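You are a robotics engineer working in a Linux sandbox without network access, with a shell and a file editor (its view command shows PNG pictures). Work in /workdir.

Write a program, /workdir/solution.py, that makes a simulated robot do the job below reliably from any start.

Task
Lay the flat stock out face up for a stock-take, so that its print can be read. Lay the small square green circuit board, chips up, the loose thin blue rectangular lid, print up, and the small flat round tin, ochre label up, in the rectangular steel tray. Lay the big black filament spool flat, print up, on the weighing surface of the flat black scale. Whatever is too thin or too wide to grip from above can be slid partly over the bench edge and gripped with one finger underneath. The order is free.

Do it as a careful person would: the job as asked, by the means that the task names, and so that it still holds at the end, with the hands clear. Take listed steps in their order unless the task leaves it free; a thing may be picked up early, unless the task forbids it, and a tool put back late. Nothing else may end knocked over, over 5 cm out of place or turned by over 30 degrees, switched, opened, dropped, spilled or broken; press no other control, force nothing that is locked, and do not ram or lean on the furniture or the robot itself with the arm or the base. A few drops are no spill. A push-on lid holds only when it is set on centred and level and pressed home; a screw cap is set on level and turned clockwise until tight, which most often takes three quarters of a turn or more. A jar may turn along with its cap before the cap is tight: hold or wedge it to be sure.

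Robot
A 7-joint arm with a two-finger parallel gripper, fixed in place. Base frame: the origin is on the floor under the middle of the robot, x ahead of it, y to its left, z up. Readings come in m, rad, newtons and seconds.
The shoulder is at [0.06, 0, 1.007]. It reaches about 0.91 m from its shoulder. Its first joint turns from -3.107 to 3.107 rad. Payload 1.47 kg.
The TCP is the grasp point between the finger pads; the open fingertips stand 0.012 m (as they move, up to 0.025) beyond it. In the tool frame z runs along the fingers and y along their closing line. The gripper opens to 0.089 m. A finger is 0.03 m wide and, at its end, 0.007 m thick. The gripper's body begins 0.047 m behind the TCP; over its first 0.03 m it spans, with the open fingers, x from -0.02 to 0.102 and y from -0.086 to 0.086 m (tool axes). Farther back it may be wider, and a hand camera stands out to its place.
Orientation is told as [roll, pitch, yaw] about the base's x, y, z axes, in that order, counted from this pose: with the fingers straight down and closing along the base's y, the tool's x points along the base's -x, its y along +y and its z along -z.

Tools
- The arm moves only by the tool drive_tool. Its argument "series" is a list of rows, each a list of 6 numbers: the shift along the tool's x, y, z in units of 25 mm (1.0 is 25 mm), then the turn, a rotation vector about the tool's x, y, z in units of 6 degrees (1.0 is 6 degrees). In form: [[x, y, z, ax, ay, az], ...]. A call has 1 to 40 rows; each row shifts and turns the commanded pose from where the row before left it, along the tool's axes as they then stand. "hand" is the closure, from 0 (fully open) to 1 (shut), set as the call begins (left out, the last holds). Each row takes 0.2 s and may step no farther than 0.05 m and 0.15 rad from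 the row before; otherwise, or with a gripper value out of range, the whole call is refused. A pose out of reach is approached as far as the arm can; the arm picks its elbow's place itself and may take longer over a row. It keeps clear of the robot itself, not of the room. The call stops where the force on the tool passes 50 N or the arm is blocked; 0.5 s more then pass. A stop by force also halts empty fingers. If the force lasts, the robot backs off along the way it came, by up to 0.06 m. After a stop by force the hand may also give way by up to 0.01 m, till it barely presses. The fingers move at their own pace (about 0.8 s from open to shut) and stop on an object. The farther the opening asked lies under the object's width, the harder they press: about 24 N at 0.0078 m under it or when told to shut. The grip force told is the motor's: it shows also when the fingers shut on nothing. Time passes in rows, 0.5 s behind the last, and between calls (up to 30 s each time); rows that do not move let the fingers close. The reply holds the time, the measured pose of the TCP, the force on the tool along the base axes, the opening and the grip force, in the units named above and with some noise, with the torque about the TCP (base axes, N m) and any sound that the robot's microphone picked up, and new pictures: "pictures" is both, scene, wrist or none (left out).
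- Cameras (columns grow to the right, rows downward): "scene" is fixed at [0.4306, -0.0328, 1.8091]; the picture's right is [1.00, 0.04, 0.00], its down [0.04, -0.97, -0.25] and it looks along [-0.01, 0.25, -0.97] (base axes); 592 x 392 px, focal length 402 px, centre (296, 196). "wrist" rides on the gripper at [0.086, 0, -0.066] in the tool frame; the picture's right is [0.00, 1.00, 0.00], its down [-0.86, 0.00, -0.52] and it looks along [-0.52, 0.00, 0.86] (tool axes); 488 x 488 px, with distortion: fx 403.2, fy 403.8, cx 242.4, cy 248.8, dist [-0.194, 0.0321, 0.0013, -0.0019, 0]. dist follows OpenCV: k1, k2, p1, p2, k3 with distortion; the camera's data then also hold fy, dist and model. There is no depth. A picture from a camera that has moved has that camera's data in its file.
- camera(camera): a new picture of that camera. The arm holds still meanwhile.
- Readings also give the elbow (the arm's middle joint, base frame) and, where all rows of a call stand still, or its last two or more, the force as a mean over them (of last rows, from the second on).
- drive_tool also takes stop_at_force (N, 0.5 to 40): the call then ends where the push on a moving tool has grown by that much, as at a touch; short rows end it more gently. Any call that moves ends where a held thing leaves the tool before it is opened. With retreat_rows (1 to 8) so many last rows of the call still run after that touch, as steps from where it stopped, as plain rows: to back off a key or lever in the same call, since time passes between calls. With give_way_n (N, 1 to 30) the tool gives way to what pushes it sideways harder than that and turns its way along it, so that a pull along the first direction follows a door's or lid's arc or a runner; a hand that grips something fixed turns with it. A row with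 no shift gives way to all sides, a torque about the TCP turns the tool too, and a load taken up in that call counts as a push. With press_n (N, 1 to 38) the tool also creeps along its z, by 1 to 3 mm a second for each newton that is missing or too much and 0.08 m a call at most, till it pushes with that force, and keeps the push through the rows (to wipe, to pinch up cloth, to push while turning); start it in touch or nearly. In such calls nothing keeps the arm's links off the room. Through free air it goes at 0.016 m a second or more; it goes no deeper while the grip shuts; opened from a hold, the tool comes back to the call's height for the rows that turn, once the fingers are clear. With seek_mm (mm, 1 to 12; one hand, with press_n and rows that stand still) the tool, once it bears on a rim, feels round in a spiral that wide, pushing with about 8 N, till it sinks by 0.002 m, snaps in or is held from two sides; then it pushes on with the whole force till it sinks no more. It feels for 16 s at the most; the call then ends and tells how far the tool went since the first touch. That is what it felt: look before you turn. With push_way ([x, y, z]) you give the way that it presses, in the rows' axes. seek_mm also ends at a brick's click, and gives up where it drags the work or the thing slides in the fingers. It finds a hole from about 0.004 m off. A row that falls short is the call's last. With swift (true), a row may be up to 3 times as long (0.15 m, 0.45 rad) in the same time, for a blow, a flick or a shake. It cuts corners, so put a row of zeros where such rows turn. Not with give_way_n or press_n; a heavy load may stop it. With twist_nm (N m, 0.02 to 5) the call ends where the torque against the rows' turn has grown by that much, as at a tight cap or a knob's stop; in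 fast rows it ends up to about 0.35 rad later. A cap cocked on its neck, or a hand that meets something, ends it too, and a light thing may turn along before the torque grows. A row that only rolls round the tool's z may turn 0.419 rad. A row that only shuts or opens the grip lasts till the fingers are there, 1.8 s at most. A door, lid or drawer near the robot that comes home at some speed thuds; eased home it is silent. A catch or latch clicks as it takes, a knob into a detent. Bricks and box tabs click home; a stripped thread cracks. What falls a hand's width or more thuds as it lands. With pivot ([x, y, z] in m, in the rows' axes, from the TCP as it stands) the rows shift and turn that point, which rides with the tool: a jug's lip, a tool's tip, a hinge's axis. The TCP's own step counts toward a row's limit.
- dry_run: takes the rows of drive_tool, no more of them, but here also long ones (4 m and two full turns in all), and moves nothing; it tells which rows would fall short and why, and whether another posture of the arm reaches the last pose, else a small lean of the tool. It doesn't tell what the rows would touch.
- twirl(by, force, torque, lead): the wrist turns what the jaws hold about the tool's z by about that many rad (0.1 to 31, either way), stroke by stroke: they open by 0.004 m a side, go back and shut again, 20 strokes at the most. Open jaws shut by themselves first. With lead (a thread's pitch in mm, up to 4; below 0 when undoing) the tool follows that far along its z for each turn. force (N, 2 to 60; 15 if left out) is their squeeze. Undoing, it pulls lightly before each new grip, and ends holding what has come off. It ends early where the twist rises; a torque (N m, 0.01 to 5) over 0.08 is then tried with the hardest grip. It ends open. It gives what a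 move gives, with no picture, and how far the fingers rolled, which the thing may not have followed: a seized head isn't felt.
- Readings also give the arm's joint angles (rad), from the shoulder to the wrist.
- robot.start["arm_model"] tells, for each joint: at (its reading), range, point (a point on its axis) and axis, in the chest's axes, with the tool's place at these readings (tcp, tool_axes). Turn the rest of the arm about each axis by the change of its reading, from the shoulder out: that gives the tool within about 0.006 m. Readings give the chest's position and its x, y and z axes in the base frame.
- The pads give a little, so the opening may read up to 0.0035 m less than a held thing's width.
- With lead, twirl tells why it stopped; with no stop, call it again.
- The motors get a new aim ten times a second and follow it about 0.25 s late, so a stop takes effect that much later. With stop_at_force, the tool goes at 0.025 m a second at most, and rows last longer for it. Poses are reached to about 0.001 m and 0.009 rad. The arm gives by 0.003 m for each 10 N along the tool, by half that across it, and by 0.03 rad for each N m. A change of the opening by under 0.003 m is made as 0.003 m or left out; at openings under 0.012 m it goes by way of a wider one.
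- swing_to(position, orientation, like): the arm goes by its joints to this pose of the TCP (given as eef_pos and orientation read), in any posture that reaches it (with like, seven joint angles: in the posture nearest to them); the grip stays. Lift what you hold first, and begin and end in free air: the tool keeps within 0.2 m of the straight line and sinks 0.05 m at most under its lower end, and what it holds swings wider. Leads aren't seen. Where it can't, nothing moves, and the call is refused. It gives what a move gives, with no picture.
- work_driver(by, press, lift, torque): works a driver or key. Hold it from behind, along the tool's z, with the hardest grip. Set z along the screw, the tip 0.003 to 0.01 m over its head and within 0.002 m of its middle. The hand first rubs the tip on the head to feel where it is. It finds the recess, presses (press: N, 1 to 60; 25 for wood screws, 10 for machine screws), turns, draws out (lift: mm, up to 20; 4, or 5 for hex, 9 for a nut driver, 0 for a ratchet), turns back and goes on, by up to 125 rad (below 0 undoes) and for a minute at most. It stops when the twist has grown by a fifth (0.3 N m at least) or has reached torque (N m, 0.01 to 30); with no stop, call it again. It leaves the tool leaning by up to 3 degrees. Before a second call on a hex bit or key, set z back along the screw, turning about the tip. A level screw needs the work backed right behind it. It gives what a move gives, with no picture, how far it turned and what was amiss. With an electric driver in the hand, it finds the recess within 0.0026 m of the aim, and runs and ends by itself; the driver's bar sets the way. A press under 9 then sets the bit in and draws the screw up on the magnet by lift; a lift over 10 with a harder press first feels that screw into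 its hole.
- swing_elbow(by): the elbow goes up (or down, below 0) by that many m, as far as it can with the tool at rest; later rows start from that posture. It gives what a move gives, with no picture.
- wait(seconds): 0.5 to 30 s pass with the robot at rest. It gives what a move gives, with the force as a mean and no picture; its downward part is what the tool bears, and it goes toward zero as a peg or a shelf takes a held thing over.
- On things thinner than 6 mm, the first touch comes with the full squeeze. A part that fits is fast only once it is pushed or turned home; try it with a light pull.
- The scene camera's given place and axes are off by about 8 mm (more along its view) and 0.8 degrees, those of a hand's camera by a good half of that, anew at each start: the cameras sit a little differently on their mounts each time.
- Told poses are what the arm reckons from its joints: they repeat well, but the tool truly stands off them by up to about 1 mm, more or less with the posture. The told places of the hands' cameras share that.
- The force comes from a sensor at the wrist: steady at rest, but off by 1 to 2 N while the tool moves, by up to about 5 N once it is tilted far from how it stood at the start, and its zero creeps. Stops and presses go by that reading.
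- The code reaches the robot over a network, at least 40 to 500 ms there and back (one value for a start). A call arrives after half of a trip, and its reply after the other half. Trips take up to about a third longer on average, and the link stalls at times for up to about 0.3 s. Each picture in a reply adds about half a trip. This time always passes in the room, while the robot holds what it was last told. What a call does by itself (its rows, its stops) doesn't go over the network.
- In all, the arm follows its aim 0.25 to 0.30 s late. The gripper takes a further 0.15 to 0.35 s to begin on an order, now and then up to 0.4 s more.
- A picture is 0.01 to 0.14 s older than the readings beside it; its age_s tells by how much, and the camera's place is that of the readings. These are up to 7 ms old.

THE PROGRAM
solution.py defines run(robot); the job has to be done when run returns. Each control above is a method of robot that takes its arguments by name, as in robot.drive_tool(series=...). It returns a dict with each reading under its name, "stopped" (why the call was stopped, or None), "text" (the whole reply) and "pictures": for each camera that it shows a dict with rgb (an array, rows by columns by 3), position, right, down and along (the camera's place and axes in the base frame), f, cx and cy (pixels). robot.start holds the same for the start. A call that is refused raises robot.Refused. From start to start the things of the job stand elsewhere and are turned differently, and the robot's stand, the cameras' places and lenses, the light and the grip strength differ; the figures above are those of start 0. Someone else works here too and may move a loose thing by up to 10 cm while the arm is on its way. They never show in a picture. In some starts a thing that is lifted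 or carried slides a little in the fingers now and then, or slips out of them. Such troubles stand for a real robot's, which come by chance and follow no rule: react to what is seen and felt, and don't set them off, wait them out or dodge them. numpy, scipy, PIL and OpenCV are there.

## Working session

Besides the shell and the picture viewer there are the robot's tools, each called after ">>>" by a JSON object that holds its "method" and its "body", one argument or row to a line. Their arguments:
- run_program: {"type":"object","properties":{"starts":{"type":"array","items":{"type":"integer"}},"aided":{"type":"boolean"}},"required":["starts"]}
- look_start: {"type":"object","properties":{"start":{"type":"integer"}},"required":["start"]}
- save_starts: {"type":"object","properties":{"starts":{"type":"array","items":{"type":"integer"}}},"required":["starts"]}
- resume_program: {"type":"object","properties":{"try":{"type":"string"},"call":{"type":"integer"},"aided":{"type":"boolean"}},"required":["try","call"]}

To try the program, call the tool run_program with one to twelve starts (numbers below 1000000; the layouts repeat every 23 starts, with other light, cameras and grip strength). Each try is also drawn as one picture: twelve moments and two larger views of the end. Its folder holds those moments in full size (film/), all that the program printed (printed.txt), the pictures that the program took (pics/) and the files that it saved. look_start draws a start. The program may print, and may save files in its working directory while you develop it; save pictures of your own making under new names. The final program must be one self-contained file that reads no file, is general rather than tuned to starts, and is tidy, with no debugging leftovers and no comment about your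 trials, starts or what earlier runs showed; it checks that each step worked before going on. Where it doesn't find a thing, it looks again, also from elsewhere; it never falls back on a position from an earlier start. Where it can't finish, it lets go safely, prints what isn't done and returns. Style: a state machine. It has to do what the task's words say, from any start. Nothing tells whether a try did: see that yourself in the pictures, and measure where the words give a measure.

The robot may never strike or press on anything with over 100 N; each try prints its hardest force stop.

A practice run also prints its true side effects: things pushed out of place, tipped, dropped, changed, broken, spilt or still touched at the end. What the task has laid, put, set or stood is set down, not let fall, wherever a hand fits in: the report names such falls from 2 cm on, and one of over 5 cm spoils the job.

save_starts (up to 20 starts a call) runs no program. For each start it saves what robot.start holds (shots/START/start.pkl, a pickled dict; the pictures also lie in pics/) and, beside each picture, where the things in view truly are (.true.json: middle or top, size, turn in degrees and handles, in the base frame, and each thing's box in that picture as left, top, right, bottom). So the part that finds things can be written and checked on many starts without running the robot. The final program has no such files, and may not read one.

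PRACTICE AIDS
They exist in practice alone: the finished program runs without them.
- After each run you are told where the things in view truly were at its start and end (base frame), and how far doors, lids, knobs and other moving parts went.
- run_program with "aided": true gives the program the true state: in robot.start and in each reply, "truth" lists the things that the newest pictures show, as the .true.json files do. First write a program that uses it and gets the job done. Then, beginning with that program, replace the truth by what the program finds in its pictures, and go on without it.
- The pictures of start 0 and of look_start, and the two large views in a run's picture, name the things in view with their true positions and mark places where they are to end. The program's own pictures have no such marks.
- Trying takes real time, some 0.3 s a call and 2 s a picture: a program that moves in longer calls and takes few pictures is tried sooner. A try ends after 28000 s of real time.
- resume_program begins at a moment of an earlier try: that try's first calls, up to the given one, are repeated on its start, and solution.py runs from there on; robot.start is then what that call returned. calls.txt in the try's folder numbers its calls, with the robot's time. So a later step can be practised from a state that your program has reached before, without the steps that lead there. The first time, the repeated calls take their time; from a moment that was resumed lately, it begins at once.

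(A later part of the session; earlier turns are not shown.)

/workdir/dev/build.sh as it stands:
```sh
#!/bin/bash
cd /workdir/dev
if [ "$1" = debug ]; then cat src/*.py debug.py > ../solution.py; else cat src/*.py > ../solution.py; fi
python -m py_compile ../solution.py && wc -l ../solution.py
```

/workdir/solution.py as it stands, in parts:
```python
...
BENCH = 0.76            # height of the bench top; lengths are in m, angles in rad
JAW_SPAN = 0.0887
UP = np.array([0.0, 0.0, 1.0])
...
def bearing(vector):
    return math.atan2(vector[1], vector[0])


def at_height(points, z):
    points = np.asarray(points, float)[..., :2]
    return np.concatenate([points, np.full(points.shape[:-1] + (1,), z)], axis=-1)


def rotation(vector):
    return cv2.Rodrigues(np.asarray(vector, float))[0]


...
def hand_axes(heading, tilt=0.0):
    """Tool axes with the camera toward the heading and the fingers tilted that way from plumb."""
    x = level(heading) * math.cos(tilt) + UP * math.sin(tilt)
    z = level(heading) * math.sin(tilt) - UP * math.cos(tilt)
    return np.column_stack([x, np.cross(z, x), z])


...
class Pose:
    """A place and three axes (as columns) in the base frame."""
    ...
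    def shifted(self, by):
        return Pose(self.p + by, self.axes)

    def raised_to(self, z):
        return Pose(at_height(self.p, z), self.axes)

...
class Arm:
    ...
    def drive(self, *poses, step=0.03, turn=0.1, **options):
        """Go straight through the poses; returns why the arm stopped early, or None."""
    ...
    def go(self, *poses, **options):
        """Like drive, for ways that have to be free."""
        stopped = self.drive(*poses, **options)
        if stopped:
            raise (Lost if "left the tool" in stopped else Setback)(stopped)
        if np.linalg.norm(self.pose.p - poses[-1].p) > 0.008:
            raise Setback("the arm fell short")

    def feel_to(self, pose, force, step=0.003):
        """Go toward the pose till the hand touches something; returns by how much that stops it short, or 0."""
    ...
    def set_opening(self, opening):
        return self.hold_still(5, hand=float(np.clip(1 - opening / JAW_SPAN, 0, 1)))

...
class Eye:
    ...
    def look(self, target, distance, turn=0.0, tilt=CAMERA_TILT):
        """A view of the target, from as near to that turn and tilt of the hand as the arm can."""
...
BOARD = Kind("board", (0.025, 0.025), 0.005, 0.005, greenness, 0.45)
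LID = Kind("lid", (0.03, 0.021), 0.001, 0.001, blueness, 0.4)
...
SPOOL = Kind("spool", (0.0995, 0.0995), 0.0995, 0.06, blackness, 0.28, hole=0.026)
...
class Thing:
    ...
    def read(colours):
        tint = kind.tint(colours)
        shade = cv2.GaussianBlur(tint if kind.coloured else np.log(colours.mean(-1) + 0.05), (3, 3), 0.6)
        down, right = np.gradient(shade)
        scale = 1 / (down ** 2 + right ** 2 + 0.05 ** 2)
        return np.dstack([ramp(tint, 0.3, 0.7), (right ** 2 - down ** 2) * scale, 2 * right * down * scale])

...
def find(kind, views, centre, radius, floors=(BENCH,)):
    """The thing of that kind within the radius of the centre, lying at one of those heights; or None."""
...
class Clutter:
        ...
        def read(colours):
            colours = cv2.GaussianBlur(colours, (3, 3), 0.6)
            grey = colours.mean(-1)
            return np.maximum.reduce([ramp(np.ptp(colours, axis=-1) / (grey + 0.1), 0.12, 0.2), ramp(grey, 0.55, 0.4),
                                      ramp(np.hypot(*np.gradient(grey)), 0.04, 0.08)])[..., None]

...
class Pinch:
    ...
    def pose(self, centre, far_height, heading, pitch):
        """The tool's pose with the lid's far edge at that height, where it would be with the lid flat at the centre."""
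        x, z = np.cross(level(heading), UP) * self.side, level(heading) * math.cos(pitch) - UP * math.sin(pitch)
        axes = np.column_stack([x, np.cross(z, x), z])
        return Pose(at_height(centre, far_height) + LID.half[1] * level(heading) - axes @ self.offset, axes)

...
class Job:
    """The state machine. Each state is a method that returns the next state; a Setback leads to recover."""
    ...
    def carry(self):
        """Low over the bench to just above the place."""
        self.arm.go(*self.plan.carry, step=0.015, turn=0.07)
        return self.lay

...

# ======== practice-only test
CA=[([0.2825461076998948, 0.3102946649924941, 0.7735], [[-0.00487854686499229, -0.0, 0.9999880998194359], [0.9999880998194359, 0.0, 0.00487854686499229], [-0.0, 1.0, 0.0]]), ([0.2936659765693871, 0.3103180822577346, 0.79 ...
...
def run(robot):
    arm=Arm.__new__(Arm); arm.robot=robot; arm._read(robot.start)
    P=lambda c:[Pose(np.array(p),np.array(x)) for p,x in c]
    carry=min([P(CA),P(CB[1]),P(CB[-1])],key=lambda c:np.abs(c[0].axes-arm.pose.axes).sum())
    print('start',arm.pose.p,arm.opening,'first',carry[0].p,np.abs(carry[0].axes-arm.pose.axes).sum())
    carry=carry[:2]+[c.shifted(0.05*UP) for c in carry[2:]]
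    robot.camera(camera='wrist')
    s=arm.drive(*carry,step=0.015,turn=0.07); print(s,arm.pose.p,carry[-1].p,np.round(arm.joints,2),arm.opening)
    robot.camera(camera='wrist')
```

>>> {"method": "resume_program", "body": {
  "try": "034_start140",
  "call": 155
}}

```text
start 140: the program ran to its end; ended at 308 s after 4 calls; force stops 0; side effects: none; picture: runs/037_start140/film.png
truly, at the start (base frame, m): power board middle [0.753, -0.11, 0.765], turned 59.0 degrees; steel charging tray middle [0.39, -0.14, 0.767], turned -90.0 degrees; screw box lid middle [0.39, 0.06, 0.761], turned -90.0 degrees; flux tin middle [0.728, 0.02, 0.767], turned -53.0 degrees; black filament spool middle [0.415, 0.249, 0.79], turned 154.0 degrees; kitchen scale pan top [0.468, 0.535, 0.778], turned -90.0 degrees; white propeller middle [0.595, 0.0, 0.769], turned -90.0 degrees; paint brush middle [0.645, 0.19, 0.768], turned -90.0 degrees; battery checker middle [0.635, -0.18, 0.774], turned -90.0 degrees; checker load key middle [0.627, -0.215, 0.783], slid to -0.0 (shut 0.0, open 0.002)
truly, at the end (base frame, m): 
truly, parts that move: checker load key slides from 0 (shut) to 2 (open) mm: -0 at the start, -0 to -0 on the way, -0 at the end; kitchen scale tare button slides from 0 (shut) to 2 (open) mm: -0 at the start, -0 to -0 on the way, -0 at the end; tape drawer slides from 0 (shut) to 320 (open) mm: 0 at the start, 0 to 0 on the way, 0 at the end; tool drawer slides from 0 (shut) to 320 (open) mm: 0 at the start, 0 to 0 on the way, 0 at the end; radio throttle stick turns from -25 (shut) to 25 (open) degrees: -25 at the start, -25 to -25 on the way, -25 at the end; radio power key slides from 0 (shut) to 2 (open) mm: -0 at the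 start, -0 to -0 on the way, -0 at the end; radio arm key slides from 0 (shut) to 2 (open) mm: -0 at the start, -0 to -0 on the way, -0 at the end; thrust stand throttle dial turns from 0 (shut) to 180 (open) degrees: 0 at the start, 0 to 0 on the way, 0 at the end
start [0.2793 0.2978 0.7619] 0.0 first [0.27846588 0.29765529 0.7735    ] 0.005944098667128084
None [ 0.4468 -0.2856  0.8338] [ 0.4478705  -0.28509213  0.83512312] [ 1.35 -0.61 -2.22  2.09 -2.71 -0.3   0.12] 0.0
```

```bash
cd /workdir && python - <<'E'
s=open('solution.py').read()
assert 'practice-only test' in s
s=s.replace("    robot.camera(camera='wrist')\n    s=arm.drive(","    carry=carry[:2]+[c.shifted(0.05*UP) for c in carry[2:]]\n    robot.camera(camera='wrist')\n    s=arm.drive(")
open('solution.py','w').write(s)
E
tail -12 solution.py | cut -c1-160; cat runs/036_start140/calls.txt | tail -5
```

```text
# ======== practice-only test
CA=[([0.2825461076998948, 0.3102946649924941, 0.7735], [[-0.00487854686499229, -0.0, 0.9999880998194359], [0.9999880998194359, 0.0, 0.00487854686499229], [-0.0,
CB={1: [([0.2784658845693989, 0.2976552904005921, 0.7735], [[-0.347415655694172, 0.0, 0.9377112360308948], [-0.9377112360308948, -0.0, -0.347415655694172], [0.0
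def run(robot):
    arm=Arm.__new__(Arm); arm.robot=robot; arm._read(robot.start)
    P=lambda c:[Pose(np.array(p),np.array(x)) for p,x in c]
    carry=min([P(CA),P(CB[1]),P(CB[-1])],key=lambda c:np.abs(c[0].axes-arm.pose.axes).sum())
    print('start',arm.pose.p,arm.opening,'first',carry[0].p,np.abs(carry[0].axes-arm.pose.axes).sum())
    carry=carry[:2]+[c.shifted(0.05*UP) for c in carry[2:]]
    robot.camera(camera='wrist')
    s=arm.drive(*carry,step=0.015,turn=0.07); print(s,arm.pose.p,carry[-1].p,np.round(arm.joints,2),arm.opening)
    robot.camera(camera='wrist')
81 175.6 s drive_tool
82 177.8 s drive_tool
83 177.9 s camera
84 185.9 s drive_tool
85 186.0 s camera
```

>>> {"method": "resume_program", "body": {
  "try": "034_start140",
  "call": 82
}}

```text
start 140: the program ran to its end; ended at 186 s after 3 calls; force stops 0; side effects: none; picture: runs/038_start140/film.png
truly, at the start (base frame, m): power board middle [0.753, -0.11, 0.765], turned 59.0 degrees; steel charging tray middle [0.39, -0.14, 0.767], turned -90.0 degrees; screw box lid middle [0.39, 0.06, 0.761], turned -90.0 degrees; flux tin middle [0.728, 0.02, 0.767], turned -53.0 degrees; black filament spool middle [0.415, 0.249, 0.79], turned 154.0 degrees; kitchen scale pan top [0.468, 0.535, 0.778], turned -90.0 degrees; white propeller middle [0.595, 0.0, 0.769], turned -90.0 degrees; paint brush middle [0.645, 0.19, 0.768], turned -90.0 degrees; battery checker middle [0.635, -0.18, 0.774], turned -90.0 degrees; checker load key middle [0.627, -0.215, 0.783], slid to -0.0 (shut 0.0, open 0.002)
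truly, at the end (base frame, m): power board middle [0.753, -0.11, 0.765], turned 59.0 degrees; steel charging tray middle [0.39, -0.14, 0.767], turned -90.0 degrees; screw box lid middle [0.448, 0.037, 0.761], turned -90.0 degrees; flux tin middle [0.728, 0.02, 0.767], turned -53.0 degrees; black filament spool middle [0.474, 0.537, 0.808], turned 154.0 degrees; kitchen scale pan top [0.468, 0.535, 0.778], turned -90.0 degrees; white propeller middle [0.595, 0.0, 0.769], turned -90.0 degrees; battery checker middle [0.635, -0.18, 0.774], turned -90.0 degrees; paint brush middle [0.645, 0.19, 0.768], turned -90.0 degrees; checker load key middle [0.627, -0.215, 0.783], slid to -0.0 (shut 0.0, open 0.002); thrust stand throttle dial middle [0.818, 0.06, 0.805], turned to 0.0 degrees (shut 0.0, open 180.0); thrust stand arm key middle [0.812, 0.118, 0.797], slid to -0.0 (shut 0.0, open 0.002); radio throttle stick middle [0.689, -0.32, 0.821], turned to -25.0 degrees (shut -25.0, open 25.0)
truly, parts that move: checker load key slides from 0 (shut) to 2 (open) mm: -0 at the start, -0 to -0 on the way, -0 at the end; kitchen scale tare button slides from 0 (shut) to 2 (open) mm: -0 at the start, -0 to -0 on the way, -0 at the end; tape drawer slides from 0 (shut) to 320 (open) mm: 0 at the start, 0 to 0 on the way, 0 at the end; tool drawer slides from 0 (shut) to 320 (open) mm: 0 at the start, 0 to 0 on the way, 0 at the end; thrust stand throttle dial turns from 0 (shut) to 180 (open) degrees: 0 at the start, 0 to 0 on the way, 0 at the end; thrust stand arm key slides from 0 (shut) to 2 (open) mm: -0 at the start, -0 to -0 on the way, -0 at the end; radio throttle stick turns from -25 (shut) to 25 (open) degrees: -25 at the start, -25 to -25 on the way, -25 at the end
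start [0.283  0.3099 0.7614] 0.0012 first [0.28254611 0.31029466 0.7735    ] 0.012618604483902935
stopped in row 36: the held thing left the tool; the commanded pose is now the measured one [0.3917 0.0042 0.8844] [ 0.40440798 -0.09068625  0.88594148] [ 0.38 -0.7  -0.78  3.03 -1.67  0.2  -0.4 ] 0.0
```

```bash
cd /workdir && dev/build.sh && md5sum solution.py dev/solution_033.py && cat dev/src/30_view.py dev/src/40_find.py
```

```text
1451 ../solution.py
b38120723931d4ea0dce03d271b15b59  solution.py
b38120723931d4ea0dce03d271b15b59  dev/solution_033.py
# ---------------------------------------------------------------- the hand's camera

CAMERA_AT = np.array([0.086, 0.0, -0.066])      # in the tool frame
CAMERA_TILT = 0.545                             # with the fingers tilted so far it looks straight down


def camera_pose(target, distance, heading, tilt=CAMERA_TILT):
    """The tool pose at which the camera looks at the target from that distance."""
    axes = hand_axes(heading, tilt)
    along = axes @ np.array([-math.sin(CAMERA_TILT), 0, math.cos(CAMERA_TILT)])
    return Pose(target - along * distance - axes @ CAMERA_AT, axes)


def mounted(camera, mount):
    """The camera's true pose; mount holds its shift and its turn from the told one."""
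    return Pose(camera.to_world(mount[:3]), camera.axes @ rotation(mount[3:]))


class View:
    """A picture of the hand's camera, read at points of the base frame."""

    def __init__(self, picture, hand, opening):
        self.rgb = np.ascontiguousarray(picture["rgb"], np.uint8)
        self.told = Pose(np.array(picture["position"], float),
                         np.column_stack([picture["right"], picture["down"], picture["along"]]))
        self.focal = np.array([picture["f"], picture.get("fy", picture["f"])], float)
        self.centre = np.array([picture["cx"], picture["cy"]], float)
        self.lens = np.array(picture.get("dist", [0] * 5), float)
        self.hand, self.opening = hand, opening
        self.develop(np.zeros(6), bench_colour([self]))

    def develop(self, mount, bench):
        """Place the camera, scale the colours so that the bench top is a neutral 1, and hide the fingers."""
        self.camera = mounted(self.told, mount)
        self.colours = cv2.GaussianBlur(self.rgb.astype(np.float32), (0, 0), 0.7) / np.float32(bench)
        grey = self.colours.mean(-1)
        bare = (np.ptp(self.colours, axis=-1) < 0.07 * grey) & (grey > 0.6)
        self.bench_share = bare.mean()
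        if self.bench_share > 0.05:
            self.colours /= np.median(grey[bare])
        for side in (-1, 1):
            corners = finger_corners(self.opening, side)
            self.hide(self.hand.to_world(corners[corners[:, 2] >= -0.03]))
            self.hide(self.hand.to_world(corners[corners[:, 2] < -0.005]))

    def hide(self, corners):
        """Blank out the body that has these corners."""
        hull = cv2.convexHull(self.pixels(corners, 1.2).astype(np.int32))
        cv2.fillConvexPoly(self.colours, hull, (math.nan,) * 3)
        cv2.polylines(self.colours, [hull], True, (math.nan,) * 3, 9)

    def pixels(self, points, limit=None):
        local = self.camera.to_local(points)
        xy = local[..., :2] / np.maximum(local[..., 2:], 1e-3)
        x, y = np.moveaxis(np.clip(xy, -(limit or 1.5), limit or 1.5), -1, 0)
        k1, k2, p1, p2, k3 = self.lens
        r2 = x * x + y * y
        bend = 1 + r2 * (k1 + r2 * (k2 + r2 * k3))
        bent = np.stack([x * bend + 2 * p1 * x * y + p2 * (r2 + 2 * x * x),
                         y * bend + 2 * p2 * x * y + p1 * (r2 + 2 * y * y)], axis=-1)
        return np.where((r2 < 1.2)[..., None] | bool(limit), bent * self.focal + self.centre, -99)

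    def rays(self, pixels):
        """Unit directions of the pixels, in the camera's axes."""
        matrix = np.array([[self.focal[0], 0, self.centre[0]], [0, self.focal[1], self.centre[1]], [0, 0, 1]])
        xy = cv2.undistortPoints(np.asarray(pixels, float).reshape(-1, 1, 2), matrix, self.lens)[:, 0]
        rays = np.c_[xy, np.ones(len(xy))]
        return rays / np.linalg.norm(rays, axis=1, keepdims=True)

    def sample(self, points):
        """Colours at a two-dimensional array of points; NaN where the camera doesn't see them."""
        return cv2.remap(self.colours, self.pixels(points).astype(np.float32), None, cv2.INTER_LINEAR,
                         borderMode=cv2.BORDER_CONSTANT, borderValue=(math.nan,) * 3)

    def grain(self, points):
        """The size of a pixel at the points."""
        return np.linalg.norm(points - self.camera.p, axis=-1) / self.focal[0]


def bench_colour(views):
    """The commonest pale, bright colour."""
    colours = np.concatenate([view.rgb[::4, ::4].reshape(-1, 3) for view in views]).astype(float) + 1
    pale = colours[colours.min(1) >= 0.65 * colours.max(1)]
    return np.median(pale[pale.sum(1) >= 0.55 * np.percentile(pale.sum(1), 97)], axis=0)


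def ray_gaps(mount, camera_a, rays_a, camera_b, rays_b):
    """By what angle each pair of rays misses meeting, and the height at which it comes nearest."""
    a, b = mounted(camera_a, mount), mounted(camera_b, mount)
    base, along_a, along_b = b.p - a.p, rays_a @ a.axes.T, rays_b @ b.axes.T
    across = np.cross(along_a, along_b)
    spread = np.linalg.norm(np.c_[np.cross(base, along_a), np.cross(base, along_b)], axis=1)
    depth = np.sum(np.cross(base, along_b) * across, axis=1) / (np.sum(across ** 2, axis=1) + 1e-9)
    return across @ base / spread, a.p[2] + depth * along_a[:, 2]


def calibrate(views):
    """The camera mounting at which the rays to features that show in two views meet."""
    sift, features, pairs = cv2.SIFT_create(contrastThreshold=0.02), [], []
    for view in views:
        in_sight = np.isfinite(view.colours[..., 0]).astype(np.uint8)
        keys, descriptors = sift.detectAndCompute(cv2.cvtColor(view.rgb, cv2.COLOR_RGB2GRAY), in_sight)
        if len(keys) > 10:
            features.append((view.told, view.rays([key.pt for key in keys]), descriptors))
    for (camera_a, rays_a, a), (camera_b, rays_b, b) in itertools.combinations(features, 2):
        matches = np.array([(best.queryIdx, best.trainIdx) for best, second in cv2.BFMatcher().knnMatch(a, b, k=2)
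                            if best.distance < 0.8 * second.distance])
        if len(matches) >= 6 and np.linalg.norm(camera_a.p - camera_b.p) > 0.03:
            rays_a, rays_b = rays_a[matches[:, 0]], rays_b[matches[:, 1]]
            gaps, heights = ray_gaps(np.zeros(6), camera_a, rays_a, camera_b, rays_b)
            likely = (np.abs(gaps) < 0.04) & (heights > BENCH - 0.08) & (heights < BENCH + 0.2)
            if likely.sum() >= 5:
                pairs.append((camera_a, rays_a[likely], camera_b, rays_b[likely]))

    def misfits(mount):
        return np.concatenate([400 * ray_gaps(mount, *pair)[0] / math.sqrt(1 + len(pair[1]) / 50) for pair in pairs]
                              + [mount / np.repeat([0.01, 0.02], 3)])

    mount = np.zeros(6)
    for tolerance in (3.0, 1.0, 0.3):
        mount = least_squares(misfits, mount, loss="cauchy", f_scale=tolerance, x_scale=0.01).x
    return mount


class Eye:
    """Takes the hand's camera to where it sees what is asked for."""

    def __init__(self, arm):
        self.arm = arm
        self.mount = self.bench = None

    def view(self):
        view = View(self.arm.robot.camera(camera="wrist")["pictures"]["wrist"], self.arm.pose, self.arm.opening)
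        if self.mount is not None:
            view.develop(self.mount, self.bench)
        return view

    def look(self, target, distance, turn=0.0, tilt=CAMERA_TILT):
        """A view of the target, from as near to that turn and tilt of the hand as the arm can."""
        outward = bearing(target - self.arm.model.shoulder)
        for more_turn, more_tilt in itertools.product((0, 0.6, -0.6, 1.2, -1.2), (0, 0.2, 0.4, -0.3)):
            pose = camera_pose(target, distance, outward + turn + more_turn, tilt + more_tilt)
            for joints in self.arm.postures(pose):
                if self.arm.travel(pose, joints):
                    return self.view()
        raise Setback("there is no place to look from")

    def sweep(self, radius, distance, first):
        """Views in a fan round the robot, to either side as far as the bench goes."""
        foot, views = at_height(self.arm.model.shoulder, BENCH), []
        for side in (-1, 1):
            for azimuth in first + side * np.arange(0.3, 1.6, 0.6):
                views.append(self.look(foot + radius * level(azimuth), distance))
                views[-1].develop(np.zeros(6) if self.mount is None else self.mount, bench_colour(views))
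                if views[-1].bench_share < 0.2:
                    break
        if self.mount is None:
            self.bench = bench_colour(views)
            spot = foot + 0.56 * unit(sum(view.bench_share * at_height(view.camera.p - foot, 0) for view in views))
            self.mount = calibrate(views + [self.look(spot, 0.36, turn, tilt)
                                            for turn, tilt in ((-1.5, 0.25), (0, 0.9), (1.5, 0.25))])
        for view in views:
            view.develop(self.mount, self.bench)
        return views


# ---------------------------------------------------------------- finding things

OUTLINE = 120       # points on a thing's outline
EDGE_BAND = 0.0027  # the dark band along the bench's edge


def ramp(values, low, high):
    return np.clip((values - low) / (high - low), 0, 1)


def greenness(colours):
    red, green, blue = np.moveaxis(colours, -1, 0)
    return np.minimum(green - red, 0.2 + 2 * (green - blue)) / 0.2


def blueness(colours):
    return (colours[..., 2] - colours[..., 0]) / 0.7


def ochreness(colours):
    red, green, blue = np.moveaxis(colours, -1, 0)
    return np.minimum(green - blue, 0.2 + 2 * (red - green)) / 0.28


def blackness(colours):
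    return (1 - colours.max(-1)) / 0.7


def steeliness(colours):
    """Steel mirrors the room in a colder grey than the bench."""
    cold = colours[..., 2] / (colours[..., 0] + 0.01)
    return np.minimum.reduce([(cold - 0.99) / 0.1, (1.45 - cold) / 0.15, (colours[..., 2] - 0.25) / 0.15])


def gloom(colours):
    """Rises from the warm, pale bench to black plastic and steel, and from a black hub to its flange."""
    colours = colours + 0.08
    return 4 * np.log(colours[..., 2] / colours[..., 0]) - np.log(colours.mean(-1))


@dataclass(frozen=True)
class Kind:
    """The outline that shows from above: a rectangle with round corners, or a circle."""
    name: str
    half: tuple         # half its length and width
    corner: float
    height: float       # of that outline, over what the thing lies on
    tint: object        # maps colours to about 1 on the thing and 0 on the bench
    sure: float         # the least quality of a match that counts
    hole: float = 0.0

    @property
    def period(self):
        """The turn after which it looks the same; 0 for a round thing."""
        return 0 if self.corner == self.half[0] else math.pi / 2 if self.half[0] == self.half[1] else math.pi

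    @property
    def coloured(self):
        return self.tint not in (blackness, steeliness)


BOARD = Kind("board", (0.025, 0.025), 0.005, 0.005, greenness, 0.45)
LID = Kind("lid", (0.03, 0.021), 0.001, 0.001, blueness, 0.4)
TIN = Kind("tin", (0.018, 0.018), 0.018, 0.015, ochreness, 0.45)
SPOOL = Kind("spool", (0.0995, 0.0995), 0.0995, 0.06, blackness, 0.28, hole=0.026)
TRAY = Kind("tray", (0.098, 0.063), 0.007, 0.014, steeliness, 0.25)
SCALE = Kind("scale", (0.109, 0.084), 0.018, 0.016, blackness, 0.5)


@dataclass(frozen=True)
class Thing:
    kind: Kind
    centre: np.ndarray      # of its outline
    yaw: float              # of its long side

    @property
    def frame(self):
        return Pose(self.centre, rotation(UP * self.yaw))

    def distance(self, points):
        """How far the points lie outside the outline, seen from above."""
        beyond = np.abs(self.frame.to_local(points)[..., :2]) - self.kind.half + self.kind.corner
        return np.linalg.norm(np.maximum(beyond, 0), axis=-1) + np.minimum(beyond.max(-1), 0) - self.kind.corner

    def outline(self, count=OUTLINE):
        """Points evenly spread along the outline and round the hole, with their outward normals."""
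        kind = self.kind
        angles = np.concatenate([np.linspace(0, math.pi / 2, 16) + i * math.pi / 2 for i in range(5)])[:65]
        signs = np.repeat([[1, 1], [-1, 1], [-1, -1], [1, -1], [1, 1]], 16, axis=0)[:65]
        corners = signs * (np.array(kind.half) - kind.corner) + kind.corner * np.c_[np.cos(angles), np.sin(angles)]
        lengths = np.r_[0, np.cumsum(np.linalg.norm(np.diff(corners, axis=0), axis=1))]
        x, y, angles = (np.interp(np.linspace(0, lengths[-1], count, endpoint=False), lengths, values)
                        for values in (*corners.T, angles))
        points, normals = np.c_[x, y, 0 * x], np.c_[np.cos(angles), np.sin(angles), 0 * angles]
        if kind.hole:
            points, normals = np.r_[points, normals[::3] * kind.hole], np.r_[normals, -normals[::3]]
        return self.frame.to_world(points), normals @ self.frame.axes.T

    def corners(self):
        """Points round its top and its foot."""
        top = self.outline(24)[0][:24]
        return np.r_[top, top - self.kind.height * UP]


def grid(centre, radius, cell):
    steps = np.arange(-round(radius / cell), round(radius / cell) + 1) * cell
    return centre + np.stack([*np.meshgrid(steps, steps), np.zeros((len(steps),) * 2)], axis=-1)


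def merge(views, points, read):
    """What read(colours) gives at a grid of points, each from the view that sees it from nearest."""
    merged, nearest = math.nan, np.full(points.shape[:-1], np.inf)
    for view in views:
        values = read(view.sample(points))
        distance = np.where(np.isnan(values).any(-1), np.inf, np.linalg.norm(points - view.camera.p, axis=-1))
        merged = np.where((distance < nearest)[..., None], values, merged)
        nearest = np.minimum(nearest, distance)
    return merged


def likely_places(kind, views, centre, radius):
    """Where tint and edges match the kind best within the radius, each with a score from 0 to 1."""
    cell = 0.002 if kind.coloured else 0.004
    span = math.hypot(*kind.half) + 0.012
    points = grid(centre, radius + span, cell)

    def read(colours):
        tint = kind.tint(colours)
        shade = cv2.GaussianBlur(tint if kind.coloured else np.log(colours.mean(-1) + 0.05), (3, 3), 0.6)
        down, right = np.gradient(shade)
        scale = 1 / (down ** 2 + right ** 2 + 0.05 ** 2)
        return np.dstack([ramp(tint, 0.3, 0.7), (right ** 2 - down ** 2) * scale, 2 * right * down * scale])

    merged = merge(views, points, read)
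    seen = ~np.isnan(merged[..., 0])
    if not seen.any():
        return
    box = np.ix_(*(np.arange(indices.min(), indices.max() + 1) for indices in np.nonzero(seen)))
    points, seen, (tint, straight, slanted) = points[box], seen[box], np.moveaxis(np.nan_to_num(merged[box]), -1, 0)

    def mean(channel, zone, weights=1.0):
        total, share = (cv2.filter2D(values.astype(np.float32), -1, (kernel / zone.sum()).astype(np.float32),
                                     borderType=cv2.BORDER_CONSTANT)
                        for values, kernel in ((channel, zone * weights), (seen, zone)))
        return total / np.maximum(share, 0.6)

    patch, best, best_yaw = grid(np.zeros(3), span, cell), np.zeros(seen.shape), np.zeros(seen.shape)
    for yaw in np.arange(0, max(kind.period, 0.01), 1.8 * cell / span):
        distance = Thing(kind, np.zeros(3), yaw).distance(patch)
        if kind.hole:
            distance = np.maximum(distance, kind.hole - np.linalg.norm(patch, axis=-1))
        down, right = np.gradient(distance / cell)
        rim = np.abs(distance) < cell
        filled = mean(tint, distance < -cell)
        if kind.coloured:
            filled -= mean(tint, (distance > cell) & (distance < 0.01))
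        edged = mean(straight, rim, right ** 2 - down ** 2) + mean(slanted, rim, 2 * right * down)
        score = np.maximum(filled, 0) * np.maximum(edged, 0)
        best_yaw[score > best] = yaw
        best = np.maximum(best, score)
    best[np.linalg.norm(points - centre, axis=-1) > radius] = 0
    for _ in range(4):
        index = np.unravel_index(np.argmax(best), best.shape)
        if best[index] < kind.sure:
            return
        yield Thing(kind, points[index], float(best_yaw[index])), float(best[index])
        best[np.linalg.norm(points - points[index], axis=-1) < 0.02] = 0


def edge_offsets(view, points, normals, window, tint):
    """How far along each normal the tint falls most (NaN where it is hidden), and by how much it falls."""
    step = np.median(view.grain(points)) / 2
    offsets = np.arange(-math.ceil(window / step) - 2, math.ceil(window / step) + 3) * step
    lines = points[:, None] + offsets[:, None] * normals[:, None]
    profile = tint(np.mean([view.sample(lines + aside * step * np.cross(UP, normals)[:, None])
                            for aside in (-3, 0, 3)], axis=0))
    fall = profile[:, :-4] - profile[:, 4:]
    offsets, seen = offsets[2:-2], ~np.isnan(fall).any(1)
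    fall = np.nan_to_num(fall)
    peak = offsets[np.argmax(fall * np.exp(-0.5 * (offsets / window) ** 2), axis=1)]
    fall *= np.abs(offsets - peak[:, None]) < 3.5 * step
    weights = np.maximum(fall - 0.6 * fall.max(1, keepdims=True), 0)
    return np.where(seen, (weights @ offsets + 1e-9 * peak) / (weights.sum(1) + 1e-9), np.nan), fall.max(1)


def outline_offsets(thing, view, window):
    """Points and normals of the thing's outline, with the offsets and contrasts of the view's edges there."""
    kind, (points, normals) = thing.kind, thing.outline()
    if kind.tint is blackness:      # black all over: where a side faces the camera, its foot is the outline
        points[:OUTLINE, 2] -= kind.height * (np.sum((view.camera.p - points) * normals, axis=1) > 0)[:OUTLINE]
    return (points, normals, *edge_offsets(view, points, normals, window, kind.tint if kind.coloured else gloom))


def fit_outline(thing, view):
    """The thing moved onto the view's edges, the share of its outline in sight, and the share of that on edges."""
    kind = thing.kind
    grain = max(view.grain(thing.centre), 0.0008 if kind.coloured else 0.0012)
    for window in (5, 3, 2.5) if kind.coloured else (12, 6, 4, 2.5):
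        points, normals, offsets, contrast = outline_offsets(thing, view, window * grain)
        seen = ~np.isnan(offsets)
        usable = seen & (contrast > 0.12)
        if usable.sum() < 8:
            return thing, seen.mean(), 0.0
        effects = np.c_[normals[:, :2], 20 * np.cross(points - thing.centre, normals)[:, 2], np.ones(len(points))]
        effects, offsets, trust = effects[usable], offsets[usable], np.minimum(contrast[usable], 1)
        weights, change = trust, np.zeros(4)
        for tolerance in np.geomspace(window * grain, grain / 2, 8):
            change = np.linalg.solve(effects.T * weights @ effects + np.diag([0.03, 0.03, 0.03, 0.7]),
                                     effects.T * weights @ offsets)
            weights = trust / (1 + ((effects @ change - offsets) / tolerance) ** 2)
        thing = Thing(kind, thing.centre + np.r_[change[:2], 0], thing.yaw + 20 * change[2])
    matched = np.abs(effects @ change - offsets) < grain
    return thing, seen.mean(), matched.sum() / seen.sum() * max(0, 1 - (change[3] / (0.002 + 1.5 * grain)) ** 2)


def find(kind, views, centre, radius, floors=(BENCH,)):
    """The thing of that kind within the radius of the centre, lying at one of those heights; or None."""
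    found, best = None, kind.sure
    for floor in floors:
        for guess, score in likely_places(kind, views, at_height(centre, floor + kind.height), radius):
            thing, _, matched = max((fit_outline(guess, view) for view in views), key=lambda fit: fit[1] * fit[2])
            if score * matched > best:
                found, best = thing, score * matched
    return found


def confirm(thing, view):
    """The thing where the view shows it, if that is about where it was; else None."""
    fitted, seen, matched = fit_outline(thing, view)
    fits = seen > 0.1 and matched > (0.45 if thing.kind is SPOOL else 0.7)
    return fitted if fits and np.linalg.norm(fitted.centre - thing.centre) < 0.012 else None


def has_moved(thing, view):
    """Whether some of its outline would be in sight, and is not there."""
    *_, offsets, contrast = outline_offsets(thing, view, 0.004)
    seen = ~np.isnan(offsets)
    return seen.sum() >= 8 and np.mean(contrast[seen] > 0.12) < 0.75


def find_scale(views, centre, radius):
    """The scale, told from other black things by its pale display, with its yaw pointing away from that; or None."""
    scale = find(SCALE, views, centre, radius)
    if not scale:
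        return None
    patches = (scale.frame.to_world(grid(np.array([x, 0, 0]), 0.012, 0.003)) for x in (-0.086, 0.086))
    ends = [np.nanmean(np.r_[0.3, merge(views, patch, np.copy).ravel()]) for patch in patches]
    if max(ends) < max(0.48, 1.35 * min(ends)):
        return None
    return replace(scale, yaw=scale.yaw + math.pi * (ends[1] > ends[0]))


@dataclass(frozen=True)
class Edge:
    """The bench's near edge: a point on it, and the direction into the bench."""
    point: np.ndarray
    inward: np.ndarray

    @property
    def along(self):
        return np.cross(self.inward, UP)

    def depth(self, points):
        return (points - self.point) @ self.inward


def find_edge(views, centre):
    """The longest straight line with dark on the robot's side and the pale bench top beyond."""
    points = grid(centre, 0.8, 0.004)
    slopes = merge(views, points, lambda colours: np.dstack(
        np.gradient(cv2.GaussianBlur(ramp(colours.mean(-1), 0.45, 0.75), (5, 5), 1))[::-1]))
    steep = np.linalg.norm(np.nan_to_num(slopes), axis=-1) > 0.2
    points, directions = points[steep] - centre, np.arctan2(slopes[steep][:, 1], slopes[steep][:, 0])
    found, most = None, 120
    for angle in np.radians(np.arange(0, 360, 0.5)):
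        counts, depths = np.histogram(points[np.abs(wrap(directions - angle)) < 0.25] @ level(angle),
                                      np.arange(0.05, 0.7, 0.004))
        counts = np.convolve(counts, [1, 1, 1], "same")
        if counts.max() > most:
            found, most = Edge(centre + level(angle) * depths[np.argmax(counts)], level(angle)), counts.max()
    return found


def fit_edge(edge, view, near):
    """The edge as the view shows it beside that point, or None."""
    for window in (0.012, 0.004):
        middle = at_height(near + (EDGE_BAND - edge.depth(near)) * edge.inward, BENCH)
        spread = np.linspace(-0.16, 0.16, 160)
        points, normals = middle + spread[:, None] * edge.along, np.tile(-edge.inward, (len(spread), 1))
        offsets, contrast = edge_offsets(view, points, normals, window, lambda colours: colours[..., 0])
        usable = ~np.isnan(offsets) & (contrast > 0.2)
        if usable.sum() < 25:
            return None
        line = least_squares(lambda x: np.r_[x[0] + x[1] * spread[usable] - offsets[usable], 0.05 * x[1]],
                             [np.median(offsets[usable]), 0], loss="cauchy", f_scale=0.0005, x_scale=0.001).x
        edge = Edge(middle - (line[0] + EDGE_BAND) * edge.inward, unit(edge.inward + line[1] * edge.along))
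    return edge


class Clutter:
    """A map of what is not bare bench top round a thing: 1 where something shows, 0 where it is free."""
    CELL, RADIUS = 0.002, 0.36

    def __init__(self, view, thing, edge, known):
        self.points = grid(at_height(thing.centre, BENCH), self.RADIUS, self.CELL)

        def read(colours):
            colours = cv2.GaussianBlur(colours, (3, 3), 0.6)
            grey = colours.mean(-1)
            return np.maximum.reduce([ramp(np.ptp(colours, axis=-1) / (grey + 0.1), 0.12, 0.2), ramp(grey, 0.55, 0.4),
                                      ramp(np.hypot(*np.gradient(grey)), 0.04, 0.08)])[..., None]

        taken = merge([view], self.points, read)[..., 0]
        taken = cv2.morphologyEx(np.nan_to_num(taken, nan=0.2), cv2.MORPH_CLOSE, np.ones((7, 7)))
        taken[(thing.distance(self.points) < 0.012) | (edge.depth(self.points) < 0.011)] = 0
        if TRAY in known:
            distance = known[TRAY].distance(self.points)
            taken[distance < 0.003] = 1
            if known[TRAY].distance(thing.centre) < 0:
                taken[distance < -0.007] = 0
        for kind in {BOARD, TIN} & set(known) - {thing.kind}:
            taken[known[kind].distance(self.points) < 0.003] = 1
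        self.taken = cv2.GaussianBlur(taken, (0, 0), 2)

    def at(self, points):
        column, row = np.moveaxis(np.rint((points - self.points[0, 0])[..., :2] / self.CELL).astype(int), -1, 0)
        return self.taken[np.clip(row, 0, len(self.taken) - 1), np.clip(column, 0, len(self.taken) - 1)]

    def between(self, thing, goal):
        """How much stands in the way of sliding the thing to the goal."""
        rim, outward = goal.outline(24)
        swept = rim + 0.008 * outward + np.linspace(0, 1, 20)[:, None, None] * (thing.centre - goal.centre)
        met = self.at(swept).sum(1)
        return float(met.max() + met.mean())
```

```bash
cd /workdir && cat dev/ends.py dev/ed.py; ls runs | sed 's/_start.*//' | uniq -c | tr '\n' ' '; ls runs/*/data.pkl | wc -l
```

```text
import sys,glob,json,cv2,numpy as np
tiles=[]
for run in sorted(glob.glob(f'/workdir/runs/{sys.argv[1]}_start*')):
    files=sorted(glob.glob(run+'/pics/*_wrist.png'),key=lambda f:int(f.split('/')[-1].split('_')[0]))
    a,b=(cv2.imread(f) for f in files[-2:])
    t=np.hstack([cv2.resize(a[90:400,90:400],(290,290),interpolation=cv2.INTER_AREA),cv2.resize(b[100:390,150:340],(150,290),interpolation=cv2.INTER_AREA)])
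    cv2.putText(t,run.split('start')[-1],(4,18),0,0.6,(0,0,255),2); tiles.append(t)
while len(tiles)%3: tiles.append(0*tiles[0])
cv2.imwrite('/workdir/dev/m1.png',np.vstack([np.hstack(tiles[i:i+3]) for i in range(0,len(tiles),3)]))
def sub(f,a,b):
    f='/workdir/dev/'+f; s=open(f).read(); assert s.count(a)==1,(f,a,s.count(a)); open(f,'w').write(s.replace(a,b))
def between(f,a,b,new):
    f='/workdir/dev/'+f; s=open(f).read(); i=s.index(a); j=s.index(b,i); open(f,'w').write(s[:i]+new+s[j:])
H,A,V,F,P,J=('src/'+n+'.py' for n in ('10_head','20_arm','30_view','40_find','50_plan','60_job'))
      1 003       1 004       1 005       1 006       1 007       1 008       1 009       2 010       7 011       1 012       1 013       1 014       1 015       1 016       1 017       4 018       6 019       1 020       1 021       1 022       1 023       6 024       6 025       4 026       4 027       1 028       1 029       1 030       2 031      12 032      12 033      12 034       1 035       1 036       1 037       1 038 45
```

```bash
cd /workdir && cat dev/src/*.py > solution.py && cat >> solution.py <<'E'

# ======== practice-only test: turn things over to see their undersides
def run(robot):
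    job=Job(robot); arm=job.arm
    job.attempts[SPOOL]=0
    def carry():
        k=job.kind
        if k is LID:
            arm.go(*job.plan.carry[:-1],step=0.015,turn=0.07)
            target=np.array([0.5,0.22,BENCH+0.12]); axes=arm.pose.axes
        else:
            target=np.array([0.5,0.3 if k is BOARD else 0.12,BENCH+0.13]); axes=arm.pose.axes
            h=bearing(axes[:,2]); arm.drive(arm.pose.raised_to(BENCH+0.13)); arm.drive(Pose(target+[0.12,-0.1,0],hand_axes(h,1.35)),step=0.02)
            target=arm.pose.p.copy(); target[:2]=[0.53,0.3 if k is BOARD else 0.12]; axes=arm.pose.axes
        print(k.name,arm.drive(arm.pose.raised_to(target[2]),Pose(target,axes),step=0.02))
        s=-1 if arm.joints[6]>0 else 1
        p=arm.pose; print(arm.drive(*[Pose(p.p,p.axes@rotation([0,0,s*a])) for a in (1.5,math.pi)]),np.round(arm.joints,2))
        if k is LID: arm.feel_to(arm.pose.raised_to(BENCH+0.05),3)
        else: arm.drive(Pose(arm.pose.p,hand_axes(bearing(arm.pose.axes[:,2]),1.35)@rotation([0,0,math.pi])))
        at=arm.pose.p.copy()
        arm.set_opening(arm.opening+0.012)
        arm.drive(arm.pose.shifted(-0.05*arm.pose.axes[:,2]+0.02*UP),step=0.01); job.load=None
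        arm.set_opening(JAW_SPAN)
        v=job.eye.look(at_height(at,BENCH),0.33); cv2.imwrite(f'under_{k.name}.png',v.rgb[...,::-1])
        t=find(k,[v],at_height(at,BENCH),0.14); print('found',t and t.centre)
        job.attempts[k]=99
        return job.choose
    carry.__name__='carry'; job.carry=carry
    job.run()
E
```

```text
(no output)
```

>>> {"method": "run_program", "body": {
  "starts": [2]
}}

```text
start 2: the program ran to its end; ended at 333 s after 148 calls; force stops 0; side effects: none; picture: runs/039_start2/film.png
truly, at the start (base frame, m): power board middle [0.753, -0.11, 0.765], turned 59.0 degrees; steel charging tray middle [0.39, -0.14, 0.767], turned -90.0 degrees; screw box lid middle [0.39, 0.06, 0.761], turned -90.0 degrees; flux tin middle [0.728, 0.02, 0.767], turned -53.0 degrees; black filament spool middle [0.415, 0.249, 0.79], turned 154.0 degrees; kitchen scale pan top [0.468, 0.535, 0.778], turned -90.0 degrees; checker load key middle [0.627, -0.215, 0.783], slid to -0.0 (shut 0.0, open 0.002); battery checker middle [0.635, -0.18, 0.774], turned -90.0 degrees; radio throttle stick middle [0.69, -0.32, 0.821], turned to -25.0 degrees (shut -25.0, open 25.0); radio power key middle [0.698, -0.365, 0.801], slid to -0.0 (shut 0.0, open 0.002); radio roll stick middle [0.702, -0.41, 0.823], turned to -0.0 degrees (shut -25.0, open 25.0); radio transmitter middle [0.737, -0.365, 0.78], turned -90.0 degrees; radio arm key middle [0.753, -0.305, 0.801], slid to -0.0 (shut 0.0, open 0.002); white propeller middle [0.595, 0.0, 0.769], turned -90.0 degrees; long cable small plug middle [0.6, -0.511, 0.763], turned 0.0 degrees; short cable small plug middle [0.64, -0.541, 0.763], turned 0.0 degrees
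truly, at the end (base frame, m): power board middle [0.622, 0.456, 0.765], turned -86.0 degrees; steel charging tray middle [0.39, -0.14, 0.767], turned -90.0 degrees; screw box lid middle [0.58, 0.215, 0.761], turned -119.0 degrees; flux tin middle [0.689, 0.043, 0.768], turned -48.0 degrees; black filament spool middle [0.471, 0.536, 0.808], turned 154.0 degrees; kitchen scale pan top [0.468, 0.535, 0.778], turned -90.0 degrees; flux remover button middle [0.615, 0.605, 0.893], slid to -0.0 (shut 0.0, open 0.003); kitchen scale tare button middle [0.364, 0.48, 0.779], slid to -0.0 (shut 0.0, open 0.002); kitchen scale middle [0.45, 0.535, 0.769], turned -90.0 degrees; flux remover can middle [0.615, 0.605, 0.822], turned -90.0 degrees; sponge middle [0.648, 0.38, 0.776]
truly, parts that move: checker load key slides from 0 (shut) to 2 (open) mm: -0 at the start, -0 to -0 on the way, -0 at the end; radio throttle stick turns from -25 (shut) to 25 (open) degrees: -25 at the start, -25 to -25 on the way, -25 at the end; radio power key slides from 0 (shut) to 2 (open) mm: -0 at the start, -0 to -0 on the way, -0 at the end; radio roll stick turns from -25 (shut) to 25 (open) degrees: -0 at the start, -0 to -0 on the way, -0 at the end; radio arm key slides from 0 (shut) to 2 (open) mm: -0 at the start, -0 to -0 on the way, -0 at the end; kitchen scale tare button slides from 0 (shut) to 2 (open) mm: -0 at the start, -0 to -0 on the way, -0 at the end; flux remover button slides from 0 (shut) to 3 (open) mm: -0 at the start, -0 to -0 on the way, -0 at the end; charger start key slides from 0 (shut) to 2 (open) mm: -0 at the start, -0 to -0 on the way, -0 at the end
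lid None
stopped in row 7: the held thing left the tool; the commanded pose is now the measured one [ 0.66  0.   -0.2   2.46 -1.45  0.29 -0.39]
found [0.57888153 0.2155632  0.761     ]
board None
stopped in row 31: the held thing left the tool; the commanded pose is now the measured one [ 0.99  0.51 -0.    2.   -1.48  1.36 -0.39]
found None
tin None
None [-0.31  0.12  0.23  2.4   1.46  0.95  0.74]
found None
done: the spool face up in its place, the scale
NOT DONE: the lid face up in its place, the tray
NOT DONE: the board face up in its place, the tray
NOT DONE: the tin face up in its place, the tray
```

```bash
cd /workdir && dev/build.sh && python - <<'E'
import cv2,numpy as np
ims=[cv2.imread(f'runs/039_start2/under_{k}.png') for k in ('lid','board','tin')]
cv2.imwrite('dev/m2.png',np.hstack([cv2.resize(i,(430,430),interpolation=cv2.INTER_AREA) for i in ims]))
E
```

```text
1451 ../solution.py
```

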